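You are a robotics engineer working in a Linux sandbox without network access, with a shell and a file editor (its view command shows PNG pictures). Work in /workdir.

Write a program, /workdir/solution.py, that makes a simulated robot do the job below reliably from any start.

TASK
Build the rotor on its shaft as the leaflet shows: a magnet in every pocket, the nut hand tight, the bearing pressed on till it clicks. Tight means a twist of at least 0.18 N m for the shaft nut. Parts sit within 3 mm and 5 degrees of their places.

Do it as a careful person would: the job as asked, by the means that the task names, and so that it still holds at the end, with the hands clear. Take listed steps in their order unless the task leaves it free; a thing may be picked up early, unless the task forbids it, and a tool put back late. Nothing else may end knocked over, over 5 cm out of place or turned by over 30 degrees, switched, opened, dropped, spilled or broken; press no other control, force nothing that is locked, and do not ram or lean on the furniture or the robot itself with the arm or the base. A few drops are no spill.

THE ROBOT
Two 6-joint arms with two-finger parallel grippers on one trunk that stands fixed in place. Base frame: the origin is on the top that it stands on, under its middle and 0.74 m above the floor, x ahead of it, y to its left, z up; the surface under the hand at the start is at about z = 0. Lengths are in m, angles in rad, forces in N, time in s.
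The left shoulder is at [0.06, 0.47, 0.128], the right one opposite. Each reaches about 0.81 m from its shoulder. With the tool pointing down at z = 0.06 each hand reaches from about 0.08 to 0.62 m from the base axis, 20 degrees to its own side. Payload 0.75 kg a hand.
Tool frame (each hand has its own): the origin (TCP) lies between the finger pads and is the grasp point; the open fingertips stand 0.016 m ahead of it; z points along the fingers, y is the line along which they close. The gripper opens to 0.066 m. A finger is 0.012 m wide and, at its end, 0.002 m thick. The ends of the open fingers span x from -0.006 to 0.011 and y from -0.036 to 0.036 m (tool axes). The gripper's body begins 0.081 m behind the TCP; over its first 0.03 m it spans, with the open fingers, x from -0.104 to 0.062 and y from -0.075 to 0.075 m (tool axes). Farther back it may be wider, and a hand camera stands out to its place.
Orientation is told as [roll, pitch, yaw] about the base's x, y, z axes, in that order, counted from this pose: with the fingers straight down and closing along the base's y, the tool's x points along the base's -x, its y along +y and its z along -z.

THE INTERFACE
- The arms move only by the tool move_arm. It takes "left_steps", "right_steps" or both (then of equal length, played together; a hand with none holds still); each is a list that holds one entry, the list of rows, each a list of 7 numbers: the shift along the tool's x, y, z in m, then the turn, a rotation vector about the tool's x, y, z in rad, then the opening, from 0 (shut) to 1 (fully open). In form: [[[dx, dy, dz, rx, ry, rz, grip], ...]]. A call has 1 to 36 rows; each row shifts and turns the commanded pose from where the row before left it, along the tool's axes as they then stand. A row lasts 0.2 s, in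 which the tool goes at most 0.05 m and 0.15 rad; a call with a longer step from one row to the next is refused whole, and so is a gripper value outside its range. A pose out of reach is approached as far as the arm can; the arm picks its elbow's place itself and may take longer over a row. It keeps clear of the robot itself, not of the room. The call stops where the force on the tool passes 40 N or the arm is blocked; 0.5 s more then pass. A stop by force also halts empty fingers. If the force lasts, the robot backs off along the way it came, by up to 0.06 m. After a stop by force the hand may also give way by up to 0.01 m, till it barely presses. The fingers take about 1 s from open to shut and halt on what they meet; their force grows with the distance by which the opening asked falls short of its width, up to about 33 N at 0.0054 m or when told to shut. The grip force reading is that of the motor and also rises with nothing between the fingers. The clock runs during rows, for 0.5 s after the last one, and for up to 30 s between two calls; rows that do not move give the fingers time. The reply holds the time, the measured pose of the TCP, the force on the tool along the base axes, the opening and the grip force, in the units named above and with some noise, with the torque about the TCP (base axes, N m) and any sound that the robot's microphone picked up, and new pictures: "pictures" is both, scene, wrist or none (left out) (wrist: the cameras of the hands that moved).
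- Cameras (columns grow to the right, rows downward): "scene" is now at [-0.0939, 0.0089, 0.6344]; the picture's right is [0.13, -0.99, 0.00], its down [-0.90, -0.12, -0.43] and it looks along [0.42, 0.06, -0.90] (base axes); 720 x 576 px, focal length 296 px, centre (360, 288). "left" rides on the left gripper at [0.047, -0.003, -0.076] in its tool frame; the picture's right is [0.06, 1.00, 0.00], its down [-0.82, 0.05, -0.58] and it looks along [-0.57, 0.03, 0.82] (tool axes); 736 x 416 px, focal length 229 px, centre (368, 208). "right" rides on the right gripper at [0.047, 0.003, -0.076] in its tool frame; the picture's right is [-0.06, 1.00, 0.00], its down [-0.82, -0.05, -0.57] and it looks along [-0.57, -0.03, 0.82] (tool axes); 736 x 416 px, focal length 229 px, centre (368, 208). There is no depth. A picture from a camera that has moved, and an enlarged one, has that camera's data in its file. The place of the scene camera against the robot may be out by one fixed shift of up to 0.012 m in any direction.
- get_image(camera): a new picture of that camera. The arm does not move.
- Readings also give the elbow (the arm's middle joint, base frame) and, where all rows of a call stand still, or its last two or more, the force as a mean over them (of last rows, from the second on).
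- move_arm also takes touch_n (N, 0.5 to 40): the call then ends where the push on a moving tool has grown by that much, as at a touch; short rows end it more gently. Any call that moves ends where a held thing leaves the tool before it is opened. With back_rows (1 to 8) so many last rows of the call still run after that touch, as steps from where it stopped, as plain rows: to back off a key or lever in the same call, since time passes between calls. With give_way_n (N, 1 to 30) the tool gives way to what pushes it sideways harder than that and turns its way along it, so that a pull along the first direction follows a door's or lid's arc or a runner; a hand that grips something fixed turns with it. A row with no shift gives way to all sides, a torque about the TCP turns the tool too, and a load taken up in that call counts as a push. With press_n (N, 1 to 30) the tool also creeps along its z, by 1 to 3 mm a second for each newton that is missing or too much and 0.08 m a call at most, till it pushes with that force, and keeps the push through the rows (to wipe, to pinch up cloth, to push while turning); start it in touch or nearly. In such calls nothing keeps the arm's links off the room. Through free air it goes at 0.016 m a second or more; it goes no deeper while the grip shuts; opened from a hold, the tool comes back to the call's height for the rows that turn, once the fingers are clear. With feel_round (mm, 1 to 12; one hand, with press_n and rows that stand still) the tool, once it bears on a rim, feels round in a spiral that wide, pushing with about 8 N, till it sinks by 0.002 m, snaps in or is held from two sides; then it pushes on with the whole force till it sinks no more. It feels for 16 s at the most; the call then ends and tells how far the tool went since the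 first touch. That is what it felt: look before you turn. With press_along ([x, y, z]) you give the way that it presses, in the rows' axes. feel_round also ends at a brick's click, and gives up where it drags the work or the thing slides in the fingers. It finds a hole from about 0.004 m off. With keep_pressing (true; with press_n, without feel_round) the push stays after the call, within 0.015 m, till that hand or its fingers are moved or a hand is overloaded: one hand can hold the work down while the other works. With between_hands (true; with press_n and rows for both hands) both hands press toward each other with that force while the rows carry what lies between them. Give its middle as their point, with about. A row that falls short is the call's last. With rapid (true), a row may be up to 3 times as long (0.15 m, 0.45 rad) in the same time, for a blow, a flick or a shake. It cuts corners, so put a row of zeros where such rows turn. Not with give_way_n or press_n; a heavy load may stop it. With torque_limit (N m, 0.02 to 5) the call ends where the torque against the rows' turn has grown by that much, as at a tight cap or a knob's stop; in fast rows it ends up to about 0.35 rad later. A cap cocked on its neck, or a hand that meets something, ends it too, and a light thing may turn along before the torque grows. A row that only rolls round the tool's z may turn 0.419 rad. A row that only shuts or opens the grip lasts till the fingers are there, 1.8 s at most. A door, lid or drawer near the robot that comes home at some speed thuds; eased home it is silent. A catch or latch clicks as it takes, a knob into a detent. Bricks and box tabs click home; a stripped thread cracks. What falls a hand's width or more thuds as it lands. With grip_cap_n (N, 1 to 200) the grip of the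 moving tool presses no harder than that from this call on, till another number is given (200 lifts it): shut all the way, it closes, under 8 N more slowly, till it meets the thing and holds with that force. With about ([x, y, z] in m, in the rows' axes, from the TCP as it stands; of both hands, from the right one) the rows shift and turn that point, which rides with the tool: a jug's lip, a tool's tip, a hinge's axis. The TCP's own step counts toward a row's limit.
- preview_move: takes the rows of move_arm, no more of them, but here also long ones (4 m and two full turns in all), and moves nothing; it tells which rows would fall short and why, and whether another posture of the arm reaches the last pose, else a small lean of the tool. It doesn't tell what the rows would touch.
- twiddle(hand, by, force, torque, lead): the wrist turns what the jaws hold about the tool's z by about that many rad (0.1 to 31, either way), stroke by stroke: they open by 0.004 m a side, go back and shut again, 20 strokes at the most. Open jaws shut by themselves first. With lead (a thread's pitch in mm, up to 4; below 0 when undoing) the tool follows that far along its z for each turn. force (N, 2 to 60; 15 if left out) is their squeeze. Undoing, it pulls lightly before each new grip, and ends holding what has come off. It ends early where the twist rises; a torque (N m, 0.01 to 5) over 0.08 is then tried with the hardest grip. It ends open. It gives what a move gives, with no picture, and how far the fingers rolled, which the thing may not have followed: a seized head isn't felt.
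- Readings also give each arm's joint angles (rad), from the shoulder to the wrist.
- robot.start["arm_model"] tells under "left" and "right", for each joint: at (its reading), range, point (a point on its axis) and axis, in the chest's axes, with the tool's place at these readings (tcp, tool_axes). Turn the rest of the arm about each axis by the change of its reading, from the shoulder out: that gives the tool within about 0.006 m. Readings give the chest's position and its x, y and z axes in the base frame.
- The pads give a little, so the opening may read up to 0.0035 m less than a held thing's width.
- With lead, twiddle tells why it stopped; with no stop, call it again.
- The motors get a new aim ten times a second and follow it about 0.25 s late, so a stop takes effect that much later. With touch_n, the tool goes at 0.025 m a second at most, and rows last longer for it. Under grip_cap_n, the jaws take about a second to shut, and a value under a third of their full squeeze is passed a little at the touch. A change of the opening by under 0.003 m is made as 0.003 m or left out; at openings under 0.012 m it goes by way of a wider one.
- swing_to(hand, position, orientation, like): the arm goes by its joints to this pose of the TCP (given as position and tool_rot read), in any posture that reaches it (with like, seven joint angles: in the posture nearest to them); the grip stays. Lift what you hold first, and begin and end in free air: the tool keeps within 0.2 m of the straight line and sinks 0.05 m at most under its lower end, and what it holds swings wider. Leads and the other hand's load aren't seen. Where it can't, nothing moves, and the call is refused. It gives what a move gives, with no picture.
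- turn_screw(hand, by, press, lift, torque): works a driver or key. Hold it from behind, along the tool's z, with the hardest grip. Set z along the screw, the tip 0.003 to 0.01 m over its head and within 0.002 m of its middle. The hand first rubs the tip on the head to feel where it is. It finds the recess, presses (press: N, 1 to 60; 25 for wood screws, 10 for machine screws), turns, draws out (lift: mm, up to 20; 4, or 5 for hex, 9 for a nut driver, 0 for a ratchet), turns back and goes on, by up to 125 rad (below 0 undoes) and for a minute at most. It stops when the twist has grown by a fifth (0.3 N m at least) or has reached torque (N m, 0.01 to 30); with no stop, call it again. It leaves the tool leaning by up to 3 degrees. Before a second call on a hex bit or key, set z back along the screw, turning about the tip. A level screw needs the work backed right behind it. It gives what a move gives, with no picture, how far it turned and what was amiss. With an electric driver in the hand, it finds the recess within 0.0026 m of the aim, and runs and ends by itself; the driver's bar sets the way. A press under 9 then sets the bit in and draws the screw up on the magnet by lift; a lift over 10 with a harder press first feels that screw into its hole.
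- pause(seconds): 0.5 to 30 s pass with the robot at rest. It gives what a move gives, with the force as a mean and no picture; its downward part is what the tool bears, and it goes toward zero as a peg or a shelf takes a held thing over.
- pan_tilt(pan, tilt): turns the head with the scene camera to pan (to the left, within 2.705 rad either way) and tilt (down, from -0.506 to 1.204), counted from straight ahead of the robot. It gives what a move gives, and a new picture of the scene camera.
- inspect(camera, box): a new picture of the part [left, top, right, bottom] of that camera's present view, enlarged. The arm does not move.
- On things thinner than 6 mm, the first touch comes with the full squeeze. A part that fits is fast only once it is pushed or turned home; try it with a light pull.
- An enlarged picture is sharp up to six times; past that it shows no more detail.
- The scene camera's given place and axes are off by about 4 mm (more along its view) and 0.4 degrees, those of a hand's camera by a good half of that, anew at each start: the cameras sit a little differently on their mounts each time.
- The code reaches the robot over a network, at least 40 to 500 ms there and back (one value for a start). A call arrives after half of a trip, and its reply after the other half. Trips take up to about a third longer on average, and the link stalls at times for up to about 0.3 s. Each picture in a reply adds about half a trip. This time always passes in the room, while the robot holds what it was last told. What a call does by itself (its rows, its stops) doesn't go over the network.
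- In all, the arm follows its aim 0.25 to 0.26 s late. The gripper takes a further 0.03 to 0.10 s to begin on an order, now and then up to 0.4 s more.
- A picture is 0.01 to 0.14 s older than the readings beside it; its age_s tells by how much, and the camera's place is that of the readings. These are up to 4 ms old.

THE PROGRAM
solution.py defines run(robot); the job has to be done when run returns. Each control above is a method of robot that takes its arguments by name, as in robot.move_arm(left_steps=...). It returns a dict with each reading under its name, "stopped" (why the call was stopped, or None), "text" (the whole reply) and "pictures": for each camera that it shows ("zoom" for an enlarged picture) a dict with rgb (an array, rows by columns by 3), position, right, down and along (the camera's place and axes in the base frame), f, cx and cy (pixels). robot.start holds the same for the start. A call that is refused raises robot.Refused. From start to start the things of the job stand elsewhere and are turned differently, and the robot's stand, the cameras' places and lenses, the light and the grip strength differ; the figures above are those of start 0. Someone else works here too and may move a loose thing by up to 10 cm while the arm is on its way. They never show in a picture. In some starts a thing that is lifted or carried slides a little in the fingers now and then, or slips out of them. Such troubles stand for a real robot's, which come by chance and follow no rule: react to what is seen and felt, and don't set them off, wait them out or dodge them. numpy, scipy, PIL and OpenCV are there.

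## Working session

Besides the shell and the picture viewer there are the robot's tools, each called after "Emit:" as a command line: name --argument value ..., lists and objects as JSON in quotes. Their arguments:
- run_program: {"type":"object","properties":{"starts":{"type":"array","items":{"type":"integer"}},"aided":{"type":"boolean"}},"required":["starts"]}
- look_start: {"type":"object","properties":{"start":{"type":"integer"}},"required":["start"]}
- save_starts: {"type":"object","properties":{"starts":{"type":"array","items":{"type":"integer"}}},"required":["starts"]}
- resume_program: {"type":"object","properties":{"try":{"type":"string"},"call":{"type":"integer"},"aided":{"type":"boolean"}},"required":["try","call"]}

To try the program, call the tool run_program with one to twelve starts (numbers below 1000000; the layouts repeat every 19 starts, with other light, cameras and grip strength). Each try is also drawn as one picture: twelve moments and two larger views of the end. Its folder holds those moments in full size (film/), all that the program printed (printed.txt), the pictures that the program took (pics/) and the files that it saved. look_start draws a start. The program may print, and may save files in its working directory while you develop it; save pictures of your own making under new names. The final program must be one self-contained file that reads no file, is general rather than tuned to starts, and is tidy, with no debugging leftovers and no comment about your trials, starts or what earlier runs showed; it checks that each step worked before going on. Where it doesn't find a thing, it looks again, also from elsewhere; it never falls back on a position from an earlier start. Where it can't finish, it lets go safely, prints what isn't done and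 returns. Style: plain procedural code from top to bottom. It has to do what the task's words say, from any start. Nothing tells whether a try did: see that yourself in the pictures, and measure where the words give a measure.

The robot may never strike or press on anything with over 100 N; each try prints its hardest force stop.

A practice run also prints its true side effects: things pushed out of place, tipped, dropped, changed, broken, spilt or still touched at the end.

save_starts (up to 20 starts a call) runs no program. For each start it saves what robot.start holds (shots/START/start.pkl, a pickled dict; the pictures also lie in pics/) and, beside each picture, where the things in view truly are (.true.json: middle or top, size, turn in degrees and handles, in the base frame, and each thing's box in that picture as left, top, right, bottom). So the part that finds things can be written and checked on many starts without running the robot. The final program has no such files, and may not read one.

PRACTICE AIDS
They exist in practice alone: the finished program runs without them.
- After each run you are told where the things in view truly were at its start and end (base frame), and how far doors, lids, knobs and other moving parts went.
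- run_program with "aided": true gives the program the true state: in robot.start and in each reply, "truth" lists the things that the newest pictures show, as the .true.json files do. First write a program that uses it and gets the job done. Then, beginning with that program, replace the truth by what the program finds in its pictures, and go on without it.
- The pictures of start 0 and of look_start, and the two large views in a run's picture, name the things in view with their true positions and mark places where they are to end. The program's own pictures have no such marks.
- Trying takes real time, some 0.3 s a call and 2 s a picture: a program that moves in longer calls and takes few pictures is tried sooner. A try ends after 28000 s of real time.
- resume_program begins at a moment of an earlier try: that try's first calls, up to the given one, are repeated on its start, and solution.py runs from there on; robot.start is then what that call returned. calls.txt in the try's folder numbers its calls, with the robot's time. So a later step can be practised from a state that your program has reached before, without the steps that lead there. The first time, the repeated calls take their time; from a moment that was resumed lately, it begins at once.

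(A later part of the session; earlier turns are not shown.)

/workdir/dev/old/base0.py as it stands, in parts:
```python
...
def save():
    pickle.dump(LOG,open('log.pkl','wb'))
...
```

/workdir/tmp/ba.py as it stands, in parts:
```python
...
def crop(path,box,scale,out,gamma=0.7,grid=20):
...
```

Emit:
run_program --starts '[70,74,75,76,77,78,80,81,82,83]' --aided true

```text
start 70: the program ran to its end; ended at 788 s after 427 calls; force stops 0; side effects: none; picture: runs/036_start70/film.png
truly, at the start (base frame, m): lamination stack middle [0.207, 0.055, 0.016], turned 51.0 degrees; brass end disc middle [0.065, 0.092, 0.017], turned -120.0 degrees; brass end disc middle [0.065, 0.188, 0.017], turned -40.0 degrees; magnet blank middle [0.072, -0.19, 0.02], turned -90.0 degrees; magnet blank middle [0.072, -0.24, 0.02], turned -90.0 degrees; magnet blank middle [0.072, -0.29, 0.02], turned -90.0 degrees; magnet blank middle [0.128, -0.19, 0.02], turned -90.0 degrees; magnet blank middle [0.128, -0.24, 0.02], turned -90.0 degrees; magnet blank middle [0.128, -0.29, 0.02], turned -90.0 degrees; shaft nut middle [0.211, -0.283, 0.005], turned -143.0 degrees; rotor bearing middle [0.228, -0.351, 0.005], turned -149.0 degrees; clipboard middle [0.365, 0.41, 0.009], turned -95.0 degrees
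truly, at the end (base frame, m): lamination stack middle [0.207, 0.055, 0.016], turned 51.0 degrees; brass end disc middle [0.089, 0.018, 0.011], turned -121.0 degrees; brass end disc middle [0.065, 0.188, 0.017], turned -40.0 degrees; magnet blank middle [0.072, -0.19, 0.02], turned -90.0 degrees; magnet blank middle [0.072, -0.24, 0.02], turned -90.0 degrees; magnet blank middle [0.072, -0.29, 0.02], turned -90.0 degrees; magnet blank middle [0.128, -0.19, 0.02], turned -90.0 degrees; magnet blank middle [0.128, -0.24, 0.02], turned -90.0 degrees; magnet blank middle [0.128, -0.29, 0.02], turned -90.0 degrees; shaft nut middle [0.211, -0.283, 0.005], turned -143.0 degrees; rotor bearing middle [0.228, -0.351, 0.005], turned -149.0 degrees; clipboard middle [0.365, 0.41, 0.009], turned -95.0 degrees; rotor leaflet middle [0.408, -0.009, 0.133], turned -84.0 degrees
disc FAILED the disc is not to be seen where a hand can get it;

start 74: the program ran to its end; ended at 779 s after 424 calls; force stops 0; side effects: none; picture: runs/036_start74/film.png
truly, at the start (base frame, m): lamination stack middle [0.283, 0.265, 0.016], turned 147.0 degrees; brass end disc middle [0.165, 0.142, 0.017], turned -120.0 degrees; brass end disc middle [0.165, 0.238, 0.017], turned -40.0 degrees; magnet blank middle [0.172, -0.14, 0.02], turned -90.0 degrees; magnet blank middle [0.172, -0.19, 0.02], turned -90.0 degrees; magnet blank middle [0.172, -0.24, 0.02], turned -90.0 degrees; magnet blank middle [0.228, -0.14, 0.02], turned -90.0 degrees; magnet blank middle [0.228, -0.19, 0.02], turned -90.0 degrees; magnet blank middle [0.228, -0.24, 0.02], turned -90.0 degrees; shaft nut middle [0.272, 0.032, 0.005], turned 125.0 degrees; rotor bearing middle [0.019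, -0.109, 0.005], turned -141.0 degrees; rotor leaflet middle [0.449, -0.125, 0.133], turned -97.0 degrees
truly, at the end (base frame, m): lamination stack middle [0.259, 0.128, 0.016], turned 147.0 degrees; brass end disc middle [0.074, 0.086, 0.003], turned -178.0 degrees; brass end disc middle [0.165, 0.238, 0.017], turned -40.0 degrees; magnet blank middle [0.172, -0.14, 0.02], turned -90.0 degrees; magnet blank middle [0.172, -0.19, 0.02], turned -90.0 degrees; magnet blank middle [0.172, -0.24, 0.02], turned -90.0 degrees; magnet blank middle [0.228, -0.14, 0.02], turned -90.0 degrees; magnet blank middle [0.228, -0.19, 0.02], turned -90.0 degrees; shaft nut middle [0.341, 0.086, 0.005], turned -176.0 degrees; rotor bearing middle [0.1, -0.033, 0.005], turned 37.0 degrees; rotor leaflet middle [0.449, -0.125, 0.133], turned -97.0 degrees
disc ok 49; stack ok 18; nut ok 55; magnet ok 106; bearing ok 51;

start 75: the program ran to its end; ended at 1133 s after 567 calls; force stops 7, the hardest at 47 N; side effects: none; picture: runs/036_start75/film.png
truly, at the start (base frame, m): lamination stack middle [0.262, 0.049, 0.016], turned 82.0 degrees; brass end disc middle [0.117, 0.142, 0.017], turned -106.0 degrees; brass end disc middle [0.115, 0.238, 0.017], turned -40.0 degrees; magnet blank middle [0.122, -0.14, 0.02], turned -90.0 degrees; magnet blank middle [0.122, -0.19, 0.02], turned -90.0 degrees; magnet blank middle [0.122, -0.24, 0.02], turned -90.0 degrees; magnet blank middle [0.178, -0.14, 0.02], turned -90.0 degrees; magnet blank middle [0.178, -0.19, 0.02], turned -90.0 degrees; magnet blank middle [0.178, -0.24, 0.02], turned -90.0 degrees; shaft nut middle [-0.024, -0.243, 0.005], turned -52.0 degrees; rotor bearing middle [0.277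, -0.251, 0.005], turned 83.0 degrees; clipboard middle [0.415, 0.46, 0.009], turned -95.0 degrees
truly, at the end (base frame, m): lamination stack middle [0.301, 0.037, 0.016], turned 25.0 degrees; brass end disc middle [0.139, 0.086, 0.003], turned -116.0 degrees; brass end disc middle [0.115, 0.238, 0.017], turned -40.0 degrees; magnet blank middle [0.122, -0.14, 0.02], turned -90.0 degrees; magnet blank middle [0.122, -0.19, 0.02], turned -90.0 degrees; magnet blank middle [0.122, -0.24, 0.02], turned -90.0 degrees; magnet blank middle [0.178, -0.14, 0.02], turned -90.0 degrees; magnet blank middle [0.268, -0.037, 0.016], turned -30.0 degrees; magnet blank middle [0.178, -0.24, 0.02], turned -90.0 degrees; shaft nut middle [0.094, -0.073, 0.005], turned -51.0 degrees; rotor bearing middle [0.279, -0.235, 0.005], turned 80.0 degrees; clipboard middle [0.415, 0.46, 0.009], turned -95.0 degrees; rotor leaflet middle [0.472, 0.019, 0.133], turned -100.0 degrees
disc ok 19; stack ok 19; nut ok 18; magnet ok 351; bearing ok 19;

start 76: the program ran to its end; ended at 1310 s after 702 calls; force stops 1, the hardest at 41 N; side effects: none; picture: runs/036_start76/film.png
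truly, at the start (base frame, m): lamination stack middle [0.351, 0.041, 0.016], turned 68.0 degrees; brass end disc middle [0.215, 0.142, 0.017], turned -120.0 degrees; brass end disc middle [0.215, 0.238, 0.017], turned -40.0 degrees; magnet blank middle [0.222, -0.14, 0.02], turned -90.0 degrees; magnet blank middle [0.222, -0.19, 0.02], turned -90.0 degrees; magnet blank middle [0.222, -0.24, 0.02], turned -90.0 degrees; magnet blank middle [0.278, -0.14, 0.02], turned -90.0 degrees; magnet blank middle [0.278, -0.19, 0.02], turned -90.0 degrees; magnet blank middle [0.278, -0.24, 0.02], turned -90.0 degrees; shaft nut middle [0.348, -0.096, 0.005], turned 174.0 degrees; rotor bearing middle [0.109, -0.245, 0.005], turned -10.0 degrees; rotor leaflet middle [0.521, 0.073, 0.133], turned -95.0 degrees
truly, at the end (base frame, m): lamination stack middle [0.109, -0.084, 0.016], turned -53.0 degrees; brass end disc middle [0.215, 0.141, 0.017], turned -121.0 degrees; brass end disc middle [0.132, 0.086, 0.003], turned 180.0 degrees; magnet blank middle [0.222, -0.14, 0.02], turned -90.0 degrees; magnet blank middle [0.222, -0.19, 0.02], turned -90.0 degrees; magnet blank middle [0.222, -0.24, 0.02], turned -90.0 degrees; magnet blank middle [0.278, -0.139, 0.02], turned -90.0 degrees; magnet blank middle [0.089, -0.153, 0.016], turned -79.0 degrees; magnet blank middle [0.278, -0.24, 0.02], turned -90.0 degrees; shaft nut middle [0.135, -0.007, 0.005], turned -178.0 degrees; rotor bearing middle [0.11, -0.231, 0.005], turned -9.0 degrees; clipboard middle [0.515, 0.46, 0.009], turned -95.0 degrees
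disc ok 59; stack ok 56; nut ok 60; magnet ok 387; bearing ok 18;

start 77: the program ran to its end; ended at 1024 s after 581 calls; force stops 0; side effects: none; picture: runs/036_start77/film.png
truly, at the start (base frame, m): lamination stack middle [0.375, -0.094, 0.016], turned 15.0 degrees; brass end disc middle [0.215, 0.142, 0.017], turned -120.0 degrees; brass end disc middle [0.215, 0.238, 0.017], turned -40.0 degrees; magnet blank middle [0.222, -0.14, 0.02], turned -90.0 degrees; magnet blank middle [0.222, -0.19, 0.02], turned -90.0 degrees; magnet blank middle [0.222, -0.24, 0.02], turned -90.0 degrees; magnet blank middle [0.278, -0.14, 0.02], turned -90.0 degrees; magnet blank middle [0.278, -0.19, 0.02], turned -90.0 degrees; magnet blank middle [0.278, -0.24, 0.02], turned -90.0 degrees; shaft nut middle [0.375, 0.137, 0.005], turned -79.0 degrees; rotor bearing middle [0.061, -0.094, 0.005], turned 24.0 degrees; rotor leaflet middle [0.525, -0.009, 0.133], turned -89.0 degrees
truly, at the end (base frame, m): lamination stack middle [0.131, -0.047, 0.016], turned -45.0 degrees; brass end disc middle [0.128, 0.049, 0.003], turned -90.0 degrees; brass end disc middle [0.215, 0.238, 0.017], turned -40.0 degrees; magnet blank middle [0.222, -0.14, 0.02], turned -90.0 degrees; magnet blank middle [0.222, -0.19, 0.02], turned -90.0 degrees; magnet blank middle [0.058, 0.09, 0.016], turned -61.0 degrees; magnet blank middle [0.278, -0.14, 0.02], turned -90.0 degrees; magnet blank middle [0.278, -0.19, 0.02], turned -90.0 degrees; magnet blank middle [0.278, -0.24, 0.02], turned -90.0 degrees; shaft nut middle [0.349, 0.058, 0.005], turned -81.0 degrees; rotor bearing middle [0.06, -0.118, 0.005], turned -21.0 degrees; clipboard middle [0.515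, 0.46, 0.009], turned -95.0 degrees
disc ok 48; stack ok 143; nut ok 18; magnet ok 173; bearing ok 49;

start 78: the program ran to its end; ended at 657 s after 376 calls; force stops 0; side effects: none; picture: runs/036_start78/film.png
truly, at the start (base frame, m): lamination stack middle [0.249, 0.264, 0.016], turned 140.0 degrees; brass end disc middle [0.114, 0.24, 0.017], turned -127.0 degrees; brass end disc middle [0.115, 0.338, 0.017], turned -40.0 degrees; magnet blank middle [0.122, -0.04, 0.02], turned -90.0 degrees; magnet blank middle [0.122, -0.09, 0.02], turned -90.0 degrees; magnet blank middle [0.122, -0.14, 0.02], turned -90.0 degrees; magnet blank middle [0.178, -0.04, 0.02], turned -90.0 degrees; magnet blank middle [0.178, -0.09, 0.02], turned -90.0 degrees; magnet blank middle [0.178, -0.14, 0.02], turned -90.0 degrees; shaft nut middle [0.107, -0.213, 0.005], turned -80.0 degrees; rotor bearing middle [0.255, 0.038, 0.005], turned -30.0 degrees; rotor leaflet middle [0.43, 0.022, 0.133], turned -92.0 degrees; clipboard middle [0.415, 0.56, 0.009], turned -95.0 degrees
truly, at the end (base frame, m): lamination stack middle [0.2, 0.232, 0.016], turned 149.0 degrees; brass end disc middle [0.107, 0.268, 0.015], turned -131.0 degrees; brass end disc middle [0.244, -0.038, 0.003], turned -98.0 degrees; magnet blank middle [0.122, -0.04, 0.02], turned -90.0 degrees; magnet blank middle [0.122, -0.09, 0.02], turned -90.0 degrees; magnet blank middle [0.122, -0.14, 0.02], turned -90.0 degrees; magnet blank middle [0.049, -0.107, 0.016], turned 102.0 degrees; magnet blank middle [0.178, -0.09, 0.02], turned -90.0 degrees; magnet blank middle [0.178, -0.14, 0.02], turned -90.0 degrees; shaft nut middle [0.032, -0.309, 0.005], turned -179.0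 degrees; rotor bearing middle [0.242, 0.095, 0.005], turned -40.0 degrees; rotor leaflet middle [0.43, 0.022, 0.133], turned -92.0 degrees
disc ok 58; stack ok 18; nut ok 29; magnet ok 113; bearing ok 18;

start 80: the program ran to its end; ended at 610 s after 361 calls; force stops 0; side effects: none; picture: runs/036_start80/film.png
truly, at the start (base frame, m): lamination stack middle [0.266, 0.173, 0.016], turned -23.0 degrees; brass end disc middle [0.115, 0.092, 0.017], turned -120.0 degrees; brass end disc middle [0.114, 0.186, 0.017], turned -31.0 degrees; magnet blank middle [0.122, -0.19, 0.02], turned -90.0 degrees; magnet blank middle [0.122, -0.24, 0.02], turned -90.0 degrees; magnet blank middle [0.122, -0.29, 0.02], turned -90.0 degrees; magnet blank middle [0.178, -0.19, 0.02], turned -90.0 degrees; magnet blank middle [0.178, -0.24, 0.02], turned -90.0 degrees; magnet blank middle [0.178, -0.29, 0.02], turned -90.0 degrees; shaft nut middle [0.005, -0.171, 0.005], turned 32.0 degrees; rotor bearing middle [0.21, -0.387, 0.005], turned -22.0 degrees; clipboard middle [0.415, 0.41, 0.009], turned -95.0 degrees; rotor leaflet middle [0.405, -0.131, 0.133], turned -82.0 degrees
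truly, at the end (base frame, m): lamination stack middle [0.254, 0.158, 0.016], turned -22.0 degrees; brass end disc middle [0.115, 0.092, 0.017], turned -120.0 degrees; brass end disc middle [0.117, 0.037, 0.003], turned -27.0 degrees; magnet blank middle [0.122, -0.19, 0.02], turned -90.0 degrees; magnet blank middle [0.122, -0.24, 0.02], turned -90.0 degrees; magnet blank middle [0.122, -0.29, 0.02], turned -90.0 degrees; magnet blank middle [0.178, -0.19, 0.02], turned -90.0 degrees; magnet blank middle [0.213, 0.072, 0.016], turned -109.0 degrees; magnet blank middle [0.178, -0.29, 0.02], turned -90.0 degrees; shaft nut middle [0.038, -0.134, 0.005], turned 34.0 degrees; rotor bearing middle [0.222, -0.395, 0.005], turned 75.0 degrees; clipboard middle [0.415, 0.41, 0.009], turned -95.0 degrees; rotor leaflet middle [0.405, -0.131, 0.133], turned -82.0 degrees
disc ok 21; stack ok 22; nut ok 21; magnet ok 119; bearing ok 23;

start 81: the program ran to its end; ended at 688 s after 394 calls; force stops 0; side effects: none; picture: runs/036_start81/film.png
truly, at the start (base frame, m): lamination stack middle [0.314, 0.156, 0.016], turned -104.0 degrees; brass end disc middle [0.215, 0.142, 0.017], turned -120.0 degrees; brass end disc middle [0.215, 0.238, 0.017], turned -40.0 degrees; magnet blank middle [0.222, -0.14, 0.02], turned -90.0 degrees; magnet blank middle [0.222, -0.19, 0.02], turned -90.0 degrees; magnet blank middle [0.222, -0.24, 0.02], turned -90.0 degrees; magnet blank middle [0.278, -0.14, 0.02], turned -90.0 degrees; magnet blank middle [0.278, -0.19, 0.02], turned -90.0 degrees; magnet blank middle [0.278, -0.24, 0.02], turned -90.0 degrees; shaft nut middle [0.377, -0.166, 0.005], turned -46.0 degrees; rotor bearing middle [0.111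, -0.039, 0.005], turned -93.0 degrees; rotor leaflet middle [0.539, -0.092, 0.133], turned -91.0 degrees
truly, at the end (base frame, m): lamination stack middle [0.329, 0.088, 0.016], turned -93.0 degrees; brass end disc middle [0.22, 0.127, 0.016], turned -117.0 degrees; brass end disc middle [0.126, 0.072, 0.003], turned 16.0 degrees; magnet blank middle [0.362, 0.001, 0.016], turned -53.0 degrees; magnet blank middle [0.222, -0.19, 0.02], turned -90.0 degrees; magnet blank middle [0.222, -0.24, 0.02], turned -90.0 degrees; magnet blank middle [0.278, -0.14, 0.02], turned -90.0 degrees; magnet blank middle [0.278, -0.19, 0.02], turned -90.0 degrees; magnet blank middle [0.278, -0.24, 0.02], turned -90.0 degrees; shaft nut middle [0.146, -0.092, 0.005], turned 115.0 degrees; rotor bearing middle [0.049, 0.094, 0.005], turned 132.0 degrees
disc ok 63; stack ok 29; nut ok 70; magnet ok 47; bearing ok 58;

start 82: the program ran to its end; ended at 533 s after 348 calls; force stops 0; side effects: none; picture: runs/036_start82/film.png
truly, at the start (base frame, m): lamination stack middle [0.322, 0.294, 0.016], turned 86.0 degrees; brass end disc middle [0.215, 0.192, 0.017], turned -120.0 degrees; brass end disc middle [0.215, 0.288, 0.017], turned -40.0 degrees; magnet blank middle [0.222, -0.09, 0.02], turned -90.0 degrees; magnet blank middle [0.222, -0.14, 0.02], turned -90.0 degrees; magnet blank middle [0.222, -0.19, 0.02], turned -90.0 degrees; magnet blank middle [0.278, -0.09, 0.02], turned -90.0 degrees; magnet blank middle [0.278, -0.14, 0.02], turned -90.0 degrees; magnet blank middle [0.278, -0.19, 0.02], turned -90.0 degrees; shaft nut middle [0.169, 0.038, 0.005], turned -69.0 degrees; rotor bearing middle [0.092, -0.017, 0.005], turned 52.0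 degrees; rotor leaflet middle [0.513, -0.041, 0.133], turned -101.0 degrees
truly, at the end (base frame, m): lamination stack middle [0.241, 0.382, 0.016], turned -68.0 degrees; brass end disc middle [0.171, 0.116, 0.003], turned -83.0 degrees; brass end disc middle [0.213, 0.286, 0.017], turned -41.0 degrees; magnet blank middle [0.222, -0.09, 0.02], turned -90.0 degrees; magnet blank middle [0.092, 0.095, 0.016], turned -152.0 degrees; magnet blank middle [0.222, -0.19, 0.02], turned -90.0 degrees; magnet blank middle [0.278, -0.09, 0.02], turned -90.0 degrees; magnet blank middle [0.278, -0.14, 0.02], turned -90.0 degrees; magnet blank middle [0.278, -0.19, 0.02], turned -90.0 degrees; shaft nut middle [0.158, 0.044, 0.005], turned -69.0 degrees; rotor bearing middle [0.139, -0.076, 0.005], turned -36.0 degrees; rotor leaflet middle [0.513, -0.041, 0.133], turned -101.0 degrees
disc ok 19; stack ok 18; nut ok 18; magnet ok 103; bearing ok 48;

start 83: the program ran to its end; ended at 983 s after 534 calls; force stops 0; side effects: none; picture: runs/036_start83/film.png
truly, at the start (base frame, m): lamination stack middle [0.298, 0.123, 0.016], turned 42.0 degrees; brass end disc middle [0.164, 0.194, 0.017], turned -117.0 degrees; brass end disc middle [0.167, 0.287, 0.017], turned -42.0 degrees; magnet blank middle [0.172, -0.09, 0.02], turned -90.0 degrees; magnet blank middle [0.172, -0.14, 0.02], turned -90.0 degrees; magnet blank middle [0.172, -0.19, 0.02], turned -90.0 degrees; magnet blank middle [0.228, -0.09, 0.02], turned -90.0 degrees; magnet blank middle [0.228, -0.14, 0.02], turned -90.0 degrees; magnet blank middle [0.228, -0.19, 0.02], turned -90.0 degrees; shaft nut middle [0.302, -0.104, 0.005], turned -170.0 degrees; rotor bearing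 middle [0.089, -0.001, 0.005], turned 179.0 degrees; rotor leaflet middle [0.486, 0.044, 0.133], turned -91.0 degrees
truly, at the end (base frame, m): 
disc ok 19; stack ok 67; nut ok 53; magnet ok 146; bearing ok 104;
```

```bash
cd /workdir; f(){ grep -E 'DROPPED|RECOVERED|fetch|put at|SLIPPED|FAILED|look_for|>>|new things|=====|Trouble' runs/036_start$1/log.txt | cut -c1-200; }; f 70 | head -8; echo; f 75 | sed -n '/drop magnet/,/drop bear/p' ; echo; f 76 | sed -n '/drop magnet/,/drop bear/p'
```

```text
[ 30    48s] ===== drop disc checkpoint 30
[ 51    86s]    >> move_arm ['heard: thud']
[ 54    90s] DROPPED [ 84.02   9.59 178.04]
[ 63    95s] new things [[74.0, 26.0, 0.0], [282.0, 283.0, 0.0]] near [ 84.02   9.59 178.04] ['0.64 [81.6  9.1]', '0.34 [411.9 -81.7]', '0.19 [ 396. -195.]']
[ 72   112s] look_for disc [84.02  9.59  0.  ] 0.025 0.75 [77.8  7.4  7.  80.7 17.4] [78.  8. 10.] TRUE [89 18 11] -121.0 tilt 17
[ 72   112s] fetch left -0.025 [ 84.7  14.6  15.5  42.1 140. ] 65.6 False [ 0.   0.   0.  80.7 17.4]
[ 82   133s] look_for disc [77.79  8.34  0.  ] 0.025 0.50 [78.2  7.6  7.3 70.8 17.5] [78.  9. 10.] TRUE [89 18 11] -121.0 tilt 17
[ 92   143s] new things [[74.0, 26.0, 0.0], [282.0, 284.0, 0.0]] near [77.79  8.34  9.9 ] ['0.64 [81.6  9.1]', '0.36 [411.9 -81.7]', '0.17 [ 395.9 -194.9]']

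[154   245s] ===== drop magnet checkpoint 154
[172   275s]    >> move_arm ['heard: thud']
[175   279s] DROPPED [ 172.45 -124.06  174.09]
[184   287s] new things [[256.0, 3.0, 0.0], [200.0, 56.0, 0.0], [156.0, 114.0, 0.0], [287.0, 87.0, 0.0], [96.0, 118.0, 0.0]] near [ 172.45 -124.06  174.09] []
[193   305s] look_for magnet [ 172.45 -124.06    0.  ] 0.025 0.29 [ 158.  -123.4   10.5  155.5   80.8] [ 174. -124.   13.] TRUE [ 178 -140   20] -90.0
[203   329s] look_for magnet [256.36   2.72   0.  ] 0.025 0.08 [268.6  30.9  14.1 -32.9  89.9] [282.  22.  14.] TRUE [200  69   3] -134.0 tilt 90
[213   352s] look_for magnet [200.15  55.64   0.  ] 0.025 0.87 [193.4  66.4   3.5 -41.2  87.6] [205.  55.   4.] TRUE [200  69   3] -134.0 tilt 90
[213   352s] fetch left 0.007 [213.8  64.2  14.2  44.9 140. ] 39.2 False [  0.    0.    0.  -41.2  87.6]
[244   424s] look_for magnet [204.65  55.06   0.  ] 0.025 0.52 [194.4  66.    3.4 -52.2  90.7] [205.  54.   3.] TRUE [201  67   3] -139.0 tilt 90
[254   438s] new things [[201.0, 54.0, 0.0], [257.0, 3.0, 0.0], [156.0, 115.0, 0.0], [97.0, 117.0, 0.0], [328.0, 24.0, 0.0], [95.0, -69.0, 0.0]] near [204.65  55.06   4.21] []
[263   458s] look_for magnet [204.65  55.06   0.  ] 0.025 0.56 [194.3  66.5   2.6 -53.1  90.1] [205.  54.   3.] TRUE [201  67   3] -139.0 tilt 90
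[263   458s] fetch left -0.000 [215.   63.2  13.2  40.6 140. ] 39.0 False [  0.    0.    0.  134.4  89.9]
[278   494s]    >> move_arm ['stopped in row 5 (left hand): the force on the tool passed its limit at 42 N (the readings are from after the stop); the commanded pose is now the measured one']
[295   532s] look_for magnet [204.76  54.37   0.  ] 0.025 0.89 [203.7  55.2   2.  126.8  89.8] [214.  43.   2.] TRUE [211  56   3] -138.0 tilt 90
[295   532s] fetch left 0.003 [220.4  48.7  12.5  41.6 140. ] 39.0 False [  0.    0.    0.  126.8  89.8]
[309   566s]    >> move_arm ['stopped in row 5 (left hand): the force on the tool passed its limit at 40 N (the readings are from after the stop); the commanded pose is now the measured one']
[310   568s]    >> move_arm ['stopped in row 5 (left hand): the force on the tool passed its limit at 42 N (the readings are from after the stop); the commanded pose is now the measured one']
[311   570s]    >> move_arm ['stopped in row 6 (left hand): the force on the tool passed its limit at 40 N (the readings are from after the stop); the commanded pose is now the measured one']
[312   572s]    >> move_arm ['stopped in row 6 (left hand): the force on the tool passed its limit at 42 N (the readings are from after the stop); the commanded pose is now the measured one']
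[313   574s]    >> move_arm ['stopped in row 5 (left hand): the force on the tool passed its limit at 47 N (the readings are from after the stop); the commanded pose is now the measured one']
[314   575s]    >> move_arm ['stopped in row 6 (left hand): the force on the tool passed its limit at 45 N (the readings are from after the stop); the commanded pose is now the measured one']
[329   609s] look_for magnet [214.32  43.24   0.  ] 0.025 0.39 [212.6  50.4   2.9 137.8  66.6] [204.  62.   9.] TRUE [199  73   3] -137.0 tilt 90
[339   622s] new things [[280.0, 23.0, 0.0], [156.0, 114.0, 0.0], [97.0, 117.0, 0.0], [97.0, -68.0, 0.0]] near [214.32  43.24   2.01] []
[348   643s] look_for magnet [214.32  43.24   0.  ] 0.025 0.41 [211.3  49.7   2.6 146.9  60.5] [204.  62.  11.] TRUE [199  73   3] -137.0 tilt 90
[358   668s] look_for magnet [279.68  23.14   0.  ] 0.025 0.31 [288.9  14.9  20.6 139.5  78.4] [304.  12.  24.] TRUE [199  73   3] -137.0 tilt 90
[368   692s] look_for magnet [156.22 114.44   0.  ] 0.025 0.32 [136.3 141.8   7.5   3.1  89.7] [137. 126.   8.] TRUE [199  73   3] -137.0 tilt 90
[378   713s] look_for magnet [ 96.77 117.47   0.  ] 0.025 0.36 [112.5 106.6   6.3  89.   35.1] [117. 114.  19.] TRUE [199  73   3] -137.0 tilt 90
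[389   741s] look_for magnet [ 96.67 -68.44   0.  ] 0.025 0.23 [105.2 -65.   -2.8  71.1  10.4] [107. -67.  13.] TRUE [ 122 -140   20] -90.0
[399   764s] look_for magnet [265.07  35.76   0.  ] 0.025 0.32 [279.8  26.3  21.5  62.1  79. ] [288.  13.  25.] TRUE [199  73   3] -137.0 tilt 90
[410   792s] look_for magnet [121.53 130.01   0.  ] 0.025 0.31 [104.6 110.5  10.2  67.4  77.8] [120. 112.  14.] TRUE [199  73   3] -137.0 tilt 90
[421   821s] look_for magnet [ 181.28 -154.38    0.  ] 0.025 0.28 [ 152.  -130.5   23.5   85.6   63.1] [ 166. -133.   31.] TRUE [ 178 -140   20] -90.0
[432   847s] look_for magnet [120.14 226.63   0.  ] 0.025 0.23 [127.7 192.   18.3 136.7  46.4] [129. 203.  29.] TRUE [199  73   3] -137.0 tilt 90
[443   874s] look_for magnet [ 125.28 -154.06    0.  ] 0.025 0.28 [ 149.9 -129.8   19.4 -149.1   75.7] [ 134. -131.   23.] TRUE [ 122 -140   20] -90.0
[453   896s] look_for magnet [ 180.99 -204.38    0.  ] 0.025 0.06 [ 189.9 -205.5    2.7  172.7   20.7] [ 192. -200.   18.] TRUE [ 178 -240   20] -90.0
[453   896s] fetch left -0.006 [216.3  69.2  16.2  31.9 140. ] 40.6 False [  0.    0.    0.  146.9  60.5]
[473   940s] put at [230.7 132.5  19.   61.5 140. ] [236.3 113.5   5.1 176.9  60.5]
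[498   999s] look_for magnet [223.81 117.47   0.  ] 0.025 0.61 [206.9 120.9   4.8 138.4  94.6] [221. 113.   4.] TRUE [217 126   3] -118.0 tilt 90
[498   999s] fetch left 0.030 [213.5 116.8  15.9 -30.2 133. ] 30.1 True [  0.    0.    0.  -19.8   0.8]
[516  1041s] put at [278.6 -36.7  24.5  61.1 141.8] [272.2 -48.1   0.1  70.2   0.8]
[526  1068s] RECOVERED [272.5 -49.7   0.2  70.3   0. ] TRUE [268 -37  16] -30.0 tilt 180 788.5 351
[526  1068s] ===== drop bearing checkpoint 526

[256   436s] ===== drop magnet checkpoint 256
[274   460s]    >> move_arm ['heard: thud']
[277   464s] DROPPED [263.11 -71.94 172.82]
[286   471s] new things [[282.0, -113.0, 0.0], [335.0, 10.0, 0.0], [272.0, -224.0, 0.0], [89.0, -108.0, 0.0], [193.0, 209.0, 0.0]] near [263.11 -71.94 172.82] []
[295   486s] look_for magnet [263.11 -71.94   0.  ] 0.025 0.26 [246.2 -38.7  10.7 -90.6  91.2] [246. -55.  10.] TRUE [288 -96   6] -161.0 tilt 79
[305   506s] look_for magnet [ 282.32 -113.33    0.  ] 0.025 0.74 [277.4 -98.7   4.  100.9  77.2] [ 283. -113.    8.] TRUE [288 -96   6] -161.0 tilt 79
[305   506s] fetch right 0.033 [ 283.  -113.5   14.   -71.6  140. ] 25.7 True [ 0.   0.   0.  99.3  2.1]
[337   574s] look_for magnet [ 282.91 -113.28    0.  ] 0.025 0.53 [ 278.4 -101.9   12.7   98.9   74.6] [ 283. -117.   17.] TRUE [288 -96   6] -161.0 tilt 79
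[347   588s] new things [[283.0, -113.0, 0.0], [272.0, -224.0, 0.0], [335.0, 11.0, 0.0], [88.0, -108.0, 0.0], [195.0, 208.0, 0.0]] near [ 282.91 -113.28    7.56] []
[356   604s] look_for magnet [ 282.91 -113.28    0.  ] 0.025 0.59 [ 280.3 -102.1   11.4  103.4   73.3] [ 285. -117.   16.] TRUE [288 -96   6] -161.0 tilt 79
[356   604s] fetch right 0.036 [ 288.2 -125.7   21.9  -72.5  140. ] 30.3 True [  0.    0.    0.  102.2   1.6]
[376   647s]    >> move_arm ['stopped in row 3 (right hand): the held thing left the tool; the commanded pose is now the measured one']
[376   647s] SLIPPED in fetch [ 281.6 -135.7   23.   -66.1  140.6]
[390   683s] look_for magnet [ 281.59 -135.74    0.  ] 0.025 0.41 [276.5 -94.8   2.8  94.6  80.1] [ 280. -110.    6.] TRUE [286 -94   5] -168.0 tilt 80
[400   695s] new things [[280.0, -110.0, 0.0], [335.0, 12.0, 0.0], [89.0, -107.0, 0.0], [194.0, 208.0, 0.0]] near [ 281.59 -135.74   22.98] []
[409   718s] look_for magnet [ 281.59 -135.74    0.  ] 0.025 0.34 [276.1 -94.3   4.7 -75.4  87.9] [ 280. -110.    5.] TRUE [286 -94   5] -168.0 tilt 80
[419   741s] look_for magnet [ 279.99 -110.1     0.  ] 0.025 0.49 [276.9 -95.3   3.3  97.   78.6] [ 280. -111.    6.] TRUE [286 -94   5] -168.0 tilt 80
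[429   762s] look_for magnet [334.96  11.64   0.  ] 0.025 0.08 [305.8  19.6  15.4  24.3  24.6] [307.  13.  30.] TRUE [286 -94   5] -168.0 tilt 80
[439   784s] look_for magnet [  88.73 -107.19    0.  ] 0.025 0.09 [ 76.1 -77.2   8.3 -26.7  23.3] [ 77. -83.  23.] TRUE [ 222 -140   20] -90.0
[439   784s] fetch right -0.006 [ 283.8 -109.8   16.7    0.   180. ] 44.7 False [ 0.   0.   0.  97.  78.6]
[454   814s]    >> move_arm ['stopped in row 6 (right hand): the force on the tool passed its limit at 41 N (the readings are from after the stop); the commanded pose is now the measured one']
[469   839s] look_for magnet [ 280.34 -110.6     0.  ] 0.025 0.41 [ 276.  -101.4    5.2  -81.9   86.7] [ 279. -117.    6.] TRUE [ 285 -101    7] -169.0 tilt 90
[479   852s] new things [[280.0, -116.0, 0.0], [335.0, 12.0, 0.0], [88.0, -108.0, 0.0], [194.0, 209.0, 0.0]] near [ 280.34 -110.6     6.44] []
[488   868s] look_for magnet [ 280.34 -110.6     0.  ] 0.025 0.43 [ 275.6 -102.4    8.8  -79.9   84.4] [ 279. -118.   10.] TRUE [ 285 -101    7] -169.0 tilt 90
[498   888s] look_for magnet [334.68  11.75   0.  ] 0.025 0.07 [307.6   6.7  14.3  15.9   0.1] [308.   7.  30.] TRUE [ 285 -101    7] -169.0 tilt 90
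[508   910s] look_for magnet [  88.17 -107.75    0.  ] 0.025 0.09 [  73.4 -117.8   18.3  179.2   90.1] [  74. -102.   18.] TRUE [ 222 -140   20] -90.0
[519   938s] look_for magnet [194.15 208.76   0.  ] 0.025 0.29 [199.3 220.3   7.3 -17.   17.9] [195. 219.  22.] TRUE [ 285 -101    7] -169.0 tilt 90
[530   965s] look_for magnet [ 274.78 -157.63    0.  ] 0.025 0.32 [ 253.4 -132.6    7.2   87.2   36.3] [ 262. -137.   20.] TRUE [ 278 -139   20] -90.0
[540   985s] look_for magnet [ 346.14 -113.04    0.  ] 0.025 0.04 [ 372.  -128.     7.9  163.3   16.7] [ 376. -125.   23.] TRUE [ 285 -101    7] -169.0 tilt 90
[550  1007s] look_for magnet [ 218.78 -157.31    0.  ] 0.025 0.27 [ 243.1 -131.3   16.9 -150.3   76.3] [ 228. -133.   21.] TRUE [ 222 -140   20] -90.0
[560  1029s] look_for magnet [ 274.49 -207.63    0.  ] 0.025 0.14 [ 269.1 -203.6    8.7    9.9   29.1] [ 273. -210.   23.] TRUE [ 278 -240   20] -90.0
[570  1051s] look_for magnet [ 218.49 -207.31    0.  ] 0.025 0.07 [ 203.2 -225.7   -1.4  158.2   30.4] [ 199. -219.   12.] TRUE [ 222 -240   20] -90.0
[570  1051s] fetch right 0.010 [ 279.7 -121.4   22.5    0.   180. ] 29.3 False [  0.    0.    0.  -79.9  84.4]
[589  1089s] put at [  34.  -122.2   14.5   58.4  179.7] [  21.3 -108.2    2.8  -49.9   84.4]
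[610  1135s] look_for magnet [  33.19 -119.14    0.  ] 0.025 0.49 [  45.  -130.6    6.4  -56.9   93.8] [  35. -118.    5.] TRUE [  40 -104    3] -138.0 tilt 90
[620  1148s] new things [[35.0, -119.0, 0.0], [89.0, -107.0, 0.0], [271.0, -224.0, 0.0], [335.0, 10.0, 0.0], [194.0, 209.0, 0.0]] near [  33.19 -119.14    4.34] []
[629  1167s] look_for magnet [  33.19 -119.14    0.  ] 0.025 0.57 [  46.6 -132.     8.7  -49.6   92.5] [  36. -120.    8.] TRUE [  40 -104    3] -138.0 tilt 90
[629  1167s] fetch right 0.042 [  42.8 -127.6   22.2  131.6  133. ] 29.1 True [  0.    0.    0.  132.8   0.1]
[652  1212s] put at [  66.3 -170.8   23.9 -168.2  139.7] [  80.  -168.     0.  -167.2    0.1]
[664  1255s] RECOVERED [  80.  -166.6    0.1 -167.1    0. ] TRUE [  89 -153   16] -79.0 791.6 387
[664  1255s] ===== drop bearing checkpoint 664
```

```bash
cd /workdir; sed -n '/\[213   352s\] fetch/,/\[329 /p' runs/036_start75/log.txt | grep -v locate | cut -c1-170; grep 'stand \[' runs/036_start75/log.txt
```

```text
[213   352s] fetch left 0.007 [213.8  64.2  14.2  44.9 140. ] 39.2 False [  0.    0.    0.  -41.2  87.6]
[220   377s] again 0.38 [ 0.1  1.  -2.4  0.1  1.3  1.5] TRUE [200  69   3] -134.0 tilt 90
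[222   379s] again 0.41 [-0.2 -0.1  0.7 -0.4  2.1  1.3] TRUE [200  69   3] -134.0 tilt 90
[228   389s]    touch z 25.1 [ 4.9 -1.1  6.3 -1.1 -0.5  0.2] F [-3.17, 11.28, 33.54] gap 37.6
[230   393s]    shut z 16.3 [6.5 6.3 4.4 0.7 0.5 0.4] F [-0.1, 0.5, 3.11] gap 0.0
[244   424s] look_for magnet [204.65  55.06   0.  ] 0.025 0.52 [194.4  66.    3.4 -52.2  90.7] [205.  54.   3.] TRUE [201  67   3] -139.0 tilt 90
[254   438s] new things [[201.0, 54.0, 0.0], [257.0, 3.0, 0.0], [156.0, 115.0, 0.0], [97.0, 117.0, 0.0], [328.0, 24.0, 0.0], [95.0, -69.0, 0.0]] near [204.65  55.06   4.2
[263   458s] look_for magnet [204.65  55.06   0.  ] 0.025 0.56 [194.3  66.5   2.6 -53.1  90.1] [205.  54.   3.] TRUE [201  67   3] -139.0 tilt 90
[263   458s] fetch left -0.000 [215.   63.2  13.2  40.6 140. ] 39.0 False [  0.    0.    0.  134.4  89.9]
[270   482s] again 0.92 [-0.  -1.1 -2.  -3.4  2.7  0.7] TRUE [201  67   3] -139.0 tilt 90
[272   484s] again 1.00 [ 0.3  0.4 -0.  -4.6  6.2  0.4] TRUE [201  67   3] -139.0 tilt 90
[278   494s]    >> move_arm ['stopped in row 5 (left hand): the force on the tool passed its limit at 42 N (the readings are from after the stop); the commanded pose is n
[278   494s]    touch z 26.1 [ 6.2 -0.5  8.  -1.4 -0.8 -0.3] F [-0.6, 0.7, 1.7] gap 38.9
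[279   496s]    touch z 25.6 [ 6.4 -3.1  9.8 -2.1  0.2  1.1] F [0.06, 11.84, 34.49] gap 37.6
[281   500s]    shut z 21.5 [ 3.9  0.3 10.3 -0.8  1.5  1.3] F [0.13, 0.11, 2.16] gap 0.0
[295   532s] look_for magnet [204.76  54.37   0.  ] 0.025 0.89 [203.7  55.2   2.  126.8  89.8] [214.  43.   2.] TRUE [211  56   3] -138.0 tilt 90
[295   532s] fetch left 0.003 [220.4  48.7  12.5  41.6 140. ] 39.0 False [  0.    0.    0.  126.8  89.8]
[301   554s] again 0.89 [ 0.2 -0.7 -0.4 -2.1  2.6  0.3] TRUE [211  56   3] -138.0 tilt 90
[303   556s] again 0.97 [ 0.2  0.4 -0.6 -2.7  0.6  0.3] TRUE [211  56   3] -138.0 tilt 90
[309   566s]    >> move_arm ['stopped in row 5 (left hand): the force on the tool passed its limit at 40 N (the readings are from after the stop); the commanded pose is n
[309   566s]    touch z 27.9 [ 6.4 -0.6  9.1 -1.8 -0.9 -0.6] F [-0.9, 1.3, 2.0] gap 38.9
[310   568s]    >> move_arm ['stopped in row 5 (left hand): the force on the tool passed its limit at 42 N (the readings are from after the stop); the commanded pose is n
[310   568s]    touch z 27.7 [ 7.8 -0.2 11.2 -2.2 -1.2 -0.8] F [-0.6, 0.6, 0.6] gap 38.9
[311   570s]    >> move_arm ['stopped in row 6 (left hand): the force on the tool passed its limit at 40 N (the readings are from after the stop); the commanded pose is n
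[311   570s]    touch z 27.5 [ 9.4  0.6 13.3 -2.4 -1.4 -1.2] F [-1.4, 1.0, 0.8] gap 38.9
[312   572s]    >> move_arm ['stopped in row 6 (left hand): the force on the tool passed its limit at 42 N (the readings are from after the stop); the commanded pose is n
[312   572s]    touch z 26.7 [10.2 -0.7 14.8 -3.  -1.5 -1.2] F [-0.7, 0.7, 0.7] gap 38.9
[313   574s]    >> move_arm ['stopped in row 5 (left hand): the force on the tool passed its limit at 47 N (the readings are from after the stop); the commanded pose is n
[313   574s]    touch z 26.1 [11.9 -0.7 16.6 -3.3 -1.9 -1.4] F [-1.1, 1.0, 0.6] gap 38.9
[314   575s]    >> move_arm ['stopped in row 6 (left hand): the force on the tool passed its limit at 45 N (the readings are from after the stop); the commanded pose is n
[314   575s]    touch z 25.6 [12.9 -0.5 18.4 -3.7 -2.3 -1.9] F [-0.5, 0.7, -0.2] gap 38.9
[315   578s]    shut z 25.6 [10.1 -3.1 13.8 -3.8 -2.4 -1.9] F [-0.21, 0.04, 0.17] gap 0.0
[329   609s] look_for magnet [214.32  43.24   0.  ] 0.025 0.39 [212.6  50.4   2.9 137.8  66.6] [204.  62.   9.] TRUE [199  73   3] -137.0 tilt 90
[ 10     5s]   locate stand ['0.91 [153.1 -13.    0.5  -0.3]', '0.21 [250.8   3.4  -0.1  20.7]', '0.18 [ 40.2 418.3   0.   79.9]', '0.16 [ 156.2 -195.8   -0.2   75.6]']
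[ 10     5s] scene stand [array([153.1, -13. ,   0.5,  -0.3,   0.1])] 0.6s
[ 30    52s] stand [153.1 -13.    0.  179.7   0. ]
```

```bash
cd /workdir; f(){ grep -E 'DROPPED|RECOVERED|fetch|put at|SLIPPED|FAILED|look_for|>>|new things|=====|Trouble' runs/036_start$1/log.txt | cut -c1-200; }; f 75 | sed -n '/drop stack/,/drop nut/p'; ls runs/036_start75/*.jpg runs/036_start75/film;  python3 - <<'E'
from PIL import Image
import glob
fs=sorted(glob.glob('runs/036_start75/scene_*.jpg'))
ims=[Image.open(f).crop((600,500,1500,1200)).resize((630,490)) for f in fs if any(k in f for k in ('184','254','339'))]
W=Image.new('RGB',(1890,490))
for i,im in enumerate(ims): W.paste(im,(630*i,0))
W.save('tmp/m.png')
E
```

```text
[ 71   112s] ===== drop stack checkpoint 71
[ 92   146s]    >> move_arm ['heard: thud']
[ 95   150s] DROPPED [273.17  57.95 155.37]
[105   157s] new things [[308.0, 66.0, 0.0], [255.0, 5.0, 0.0], [155.0, 113.0, 0.0], [96.0, 118.0, 0.0]] near [273.17  57.95 155.37] ['0.98 [289.9  51.8]', '0.32 [433.5 -30.4]', '0.30 [440.8 180.2]']
[114   177s] look_for stack [289.93  51.84  -0.  ] 0.025 0.93 [290.4  52.4  -0.2   0.    0.4] [290.  52.  16.] TRUE [286  65  16] 12.0 tilt 180
[114   177s] RECOVERED [290.3  52.3  -0.2   0.    0. ] TRUE [286  65  16] 12.0 tilt 180 26.69999999999999 19
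[114   177s] ===== drop nut checkpoint 114
runs/036_start75/scene_010.jpg
runs/036_start75/scene_062.jpg
runs/036_start75/scene_105.jpg
runs/036_start75/scene_145.jpg
runs/036_start75/scene_184.jpg
runs/036_start75/scene_254.jpg
runs/036_start75/scene_339.jpg
runs/036_start75/scene_558.jpg

runs/036_start75/film:
00_0s.png
01_52s.png
02_93s.png
03_150s.png
04_225s.png
05_304s.png
06_468s.png
07_578s.png
08_656s.png
09_814s.png
10_1008s.png
11_1133s.png
```

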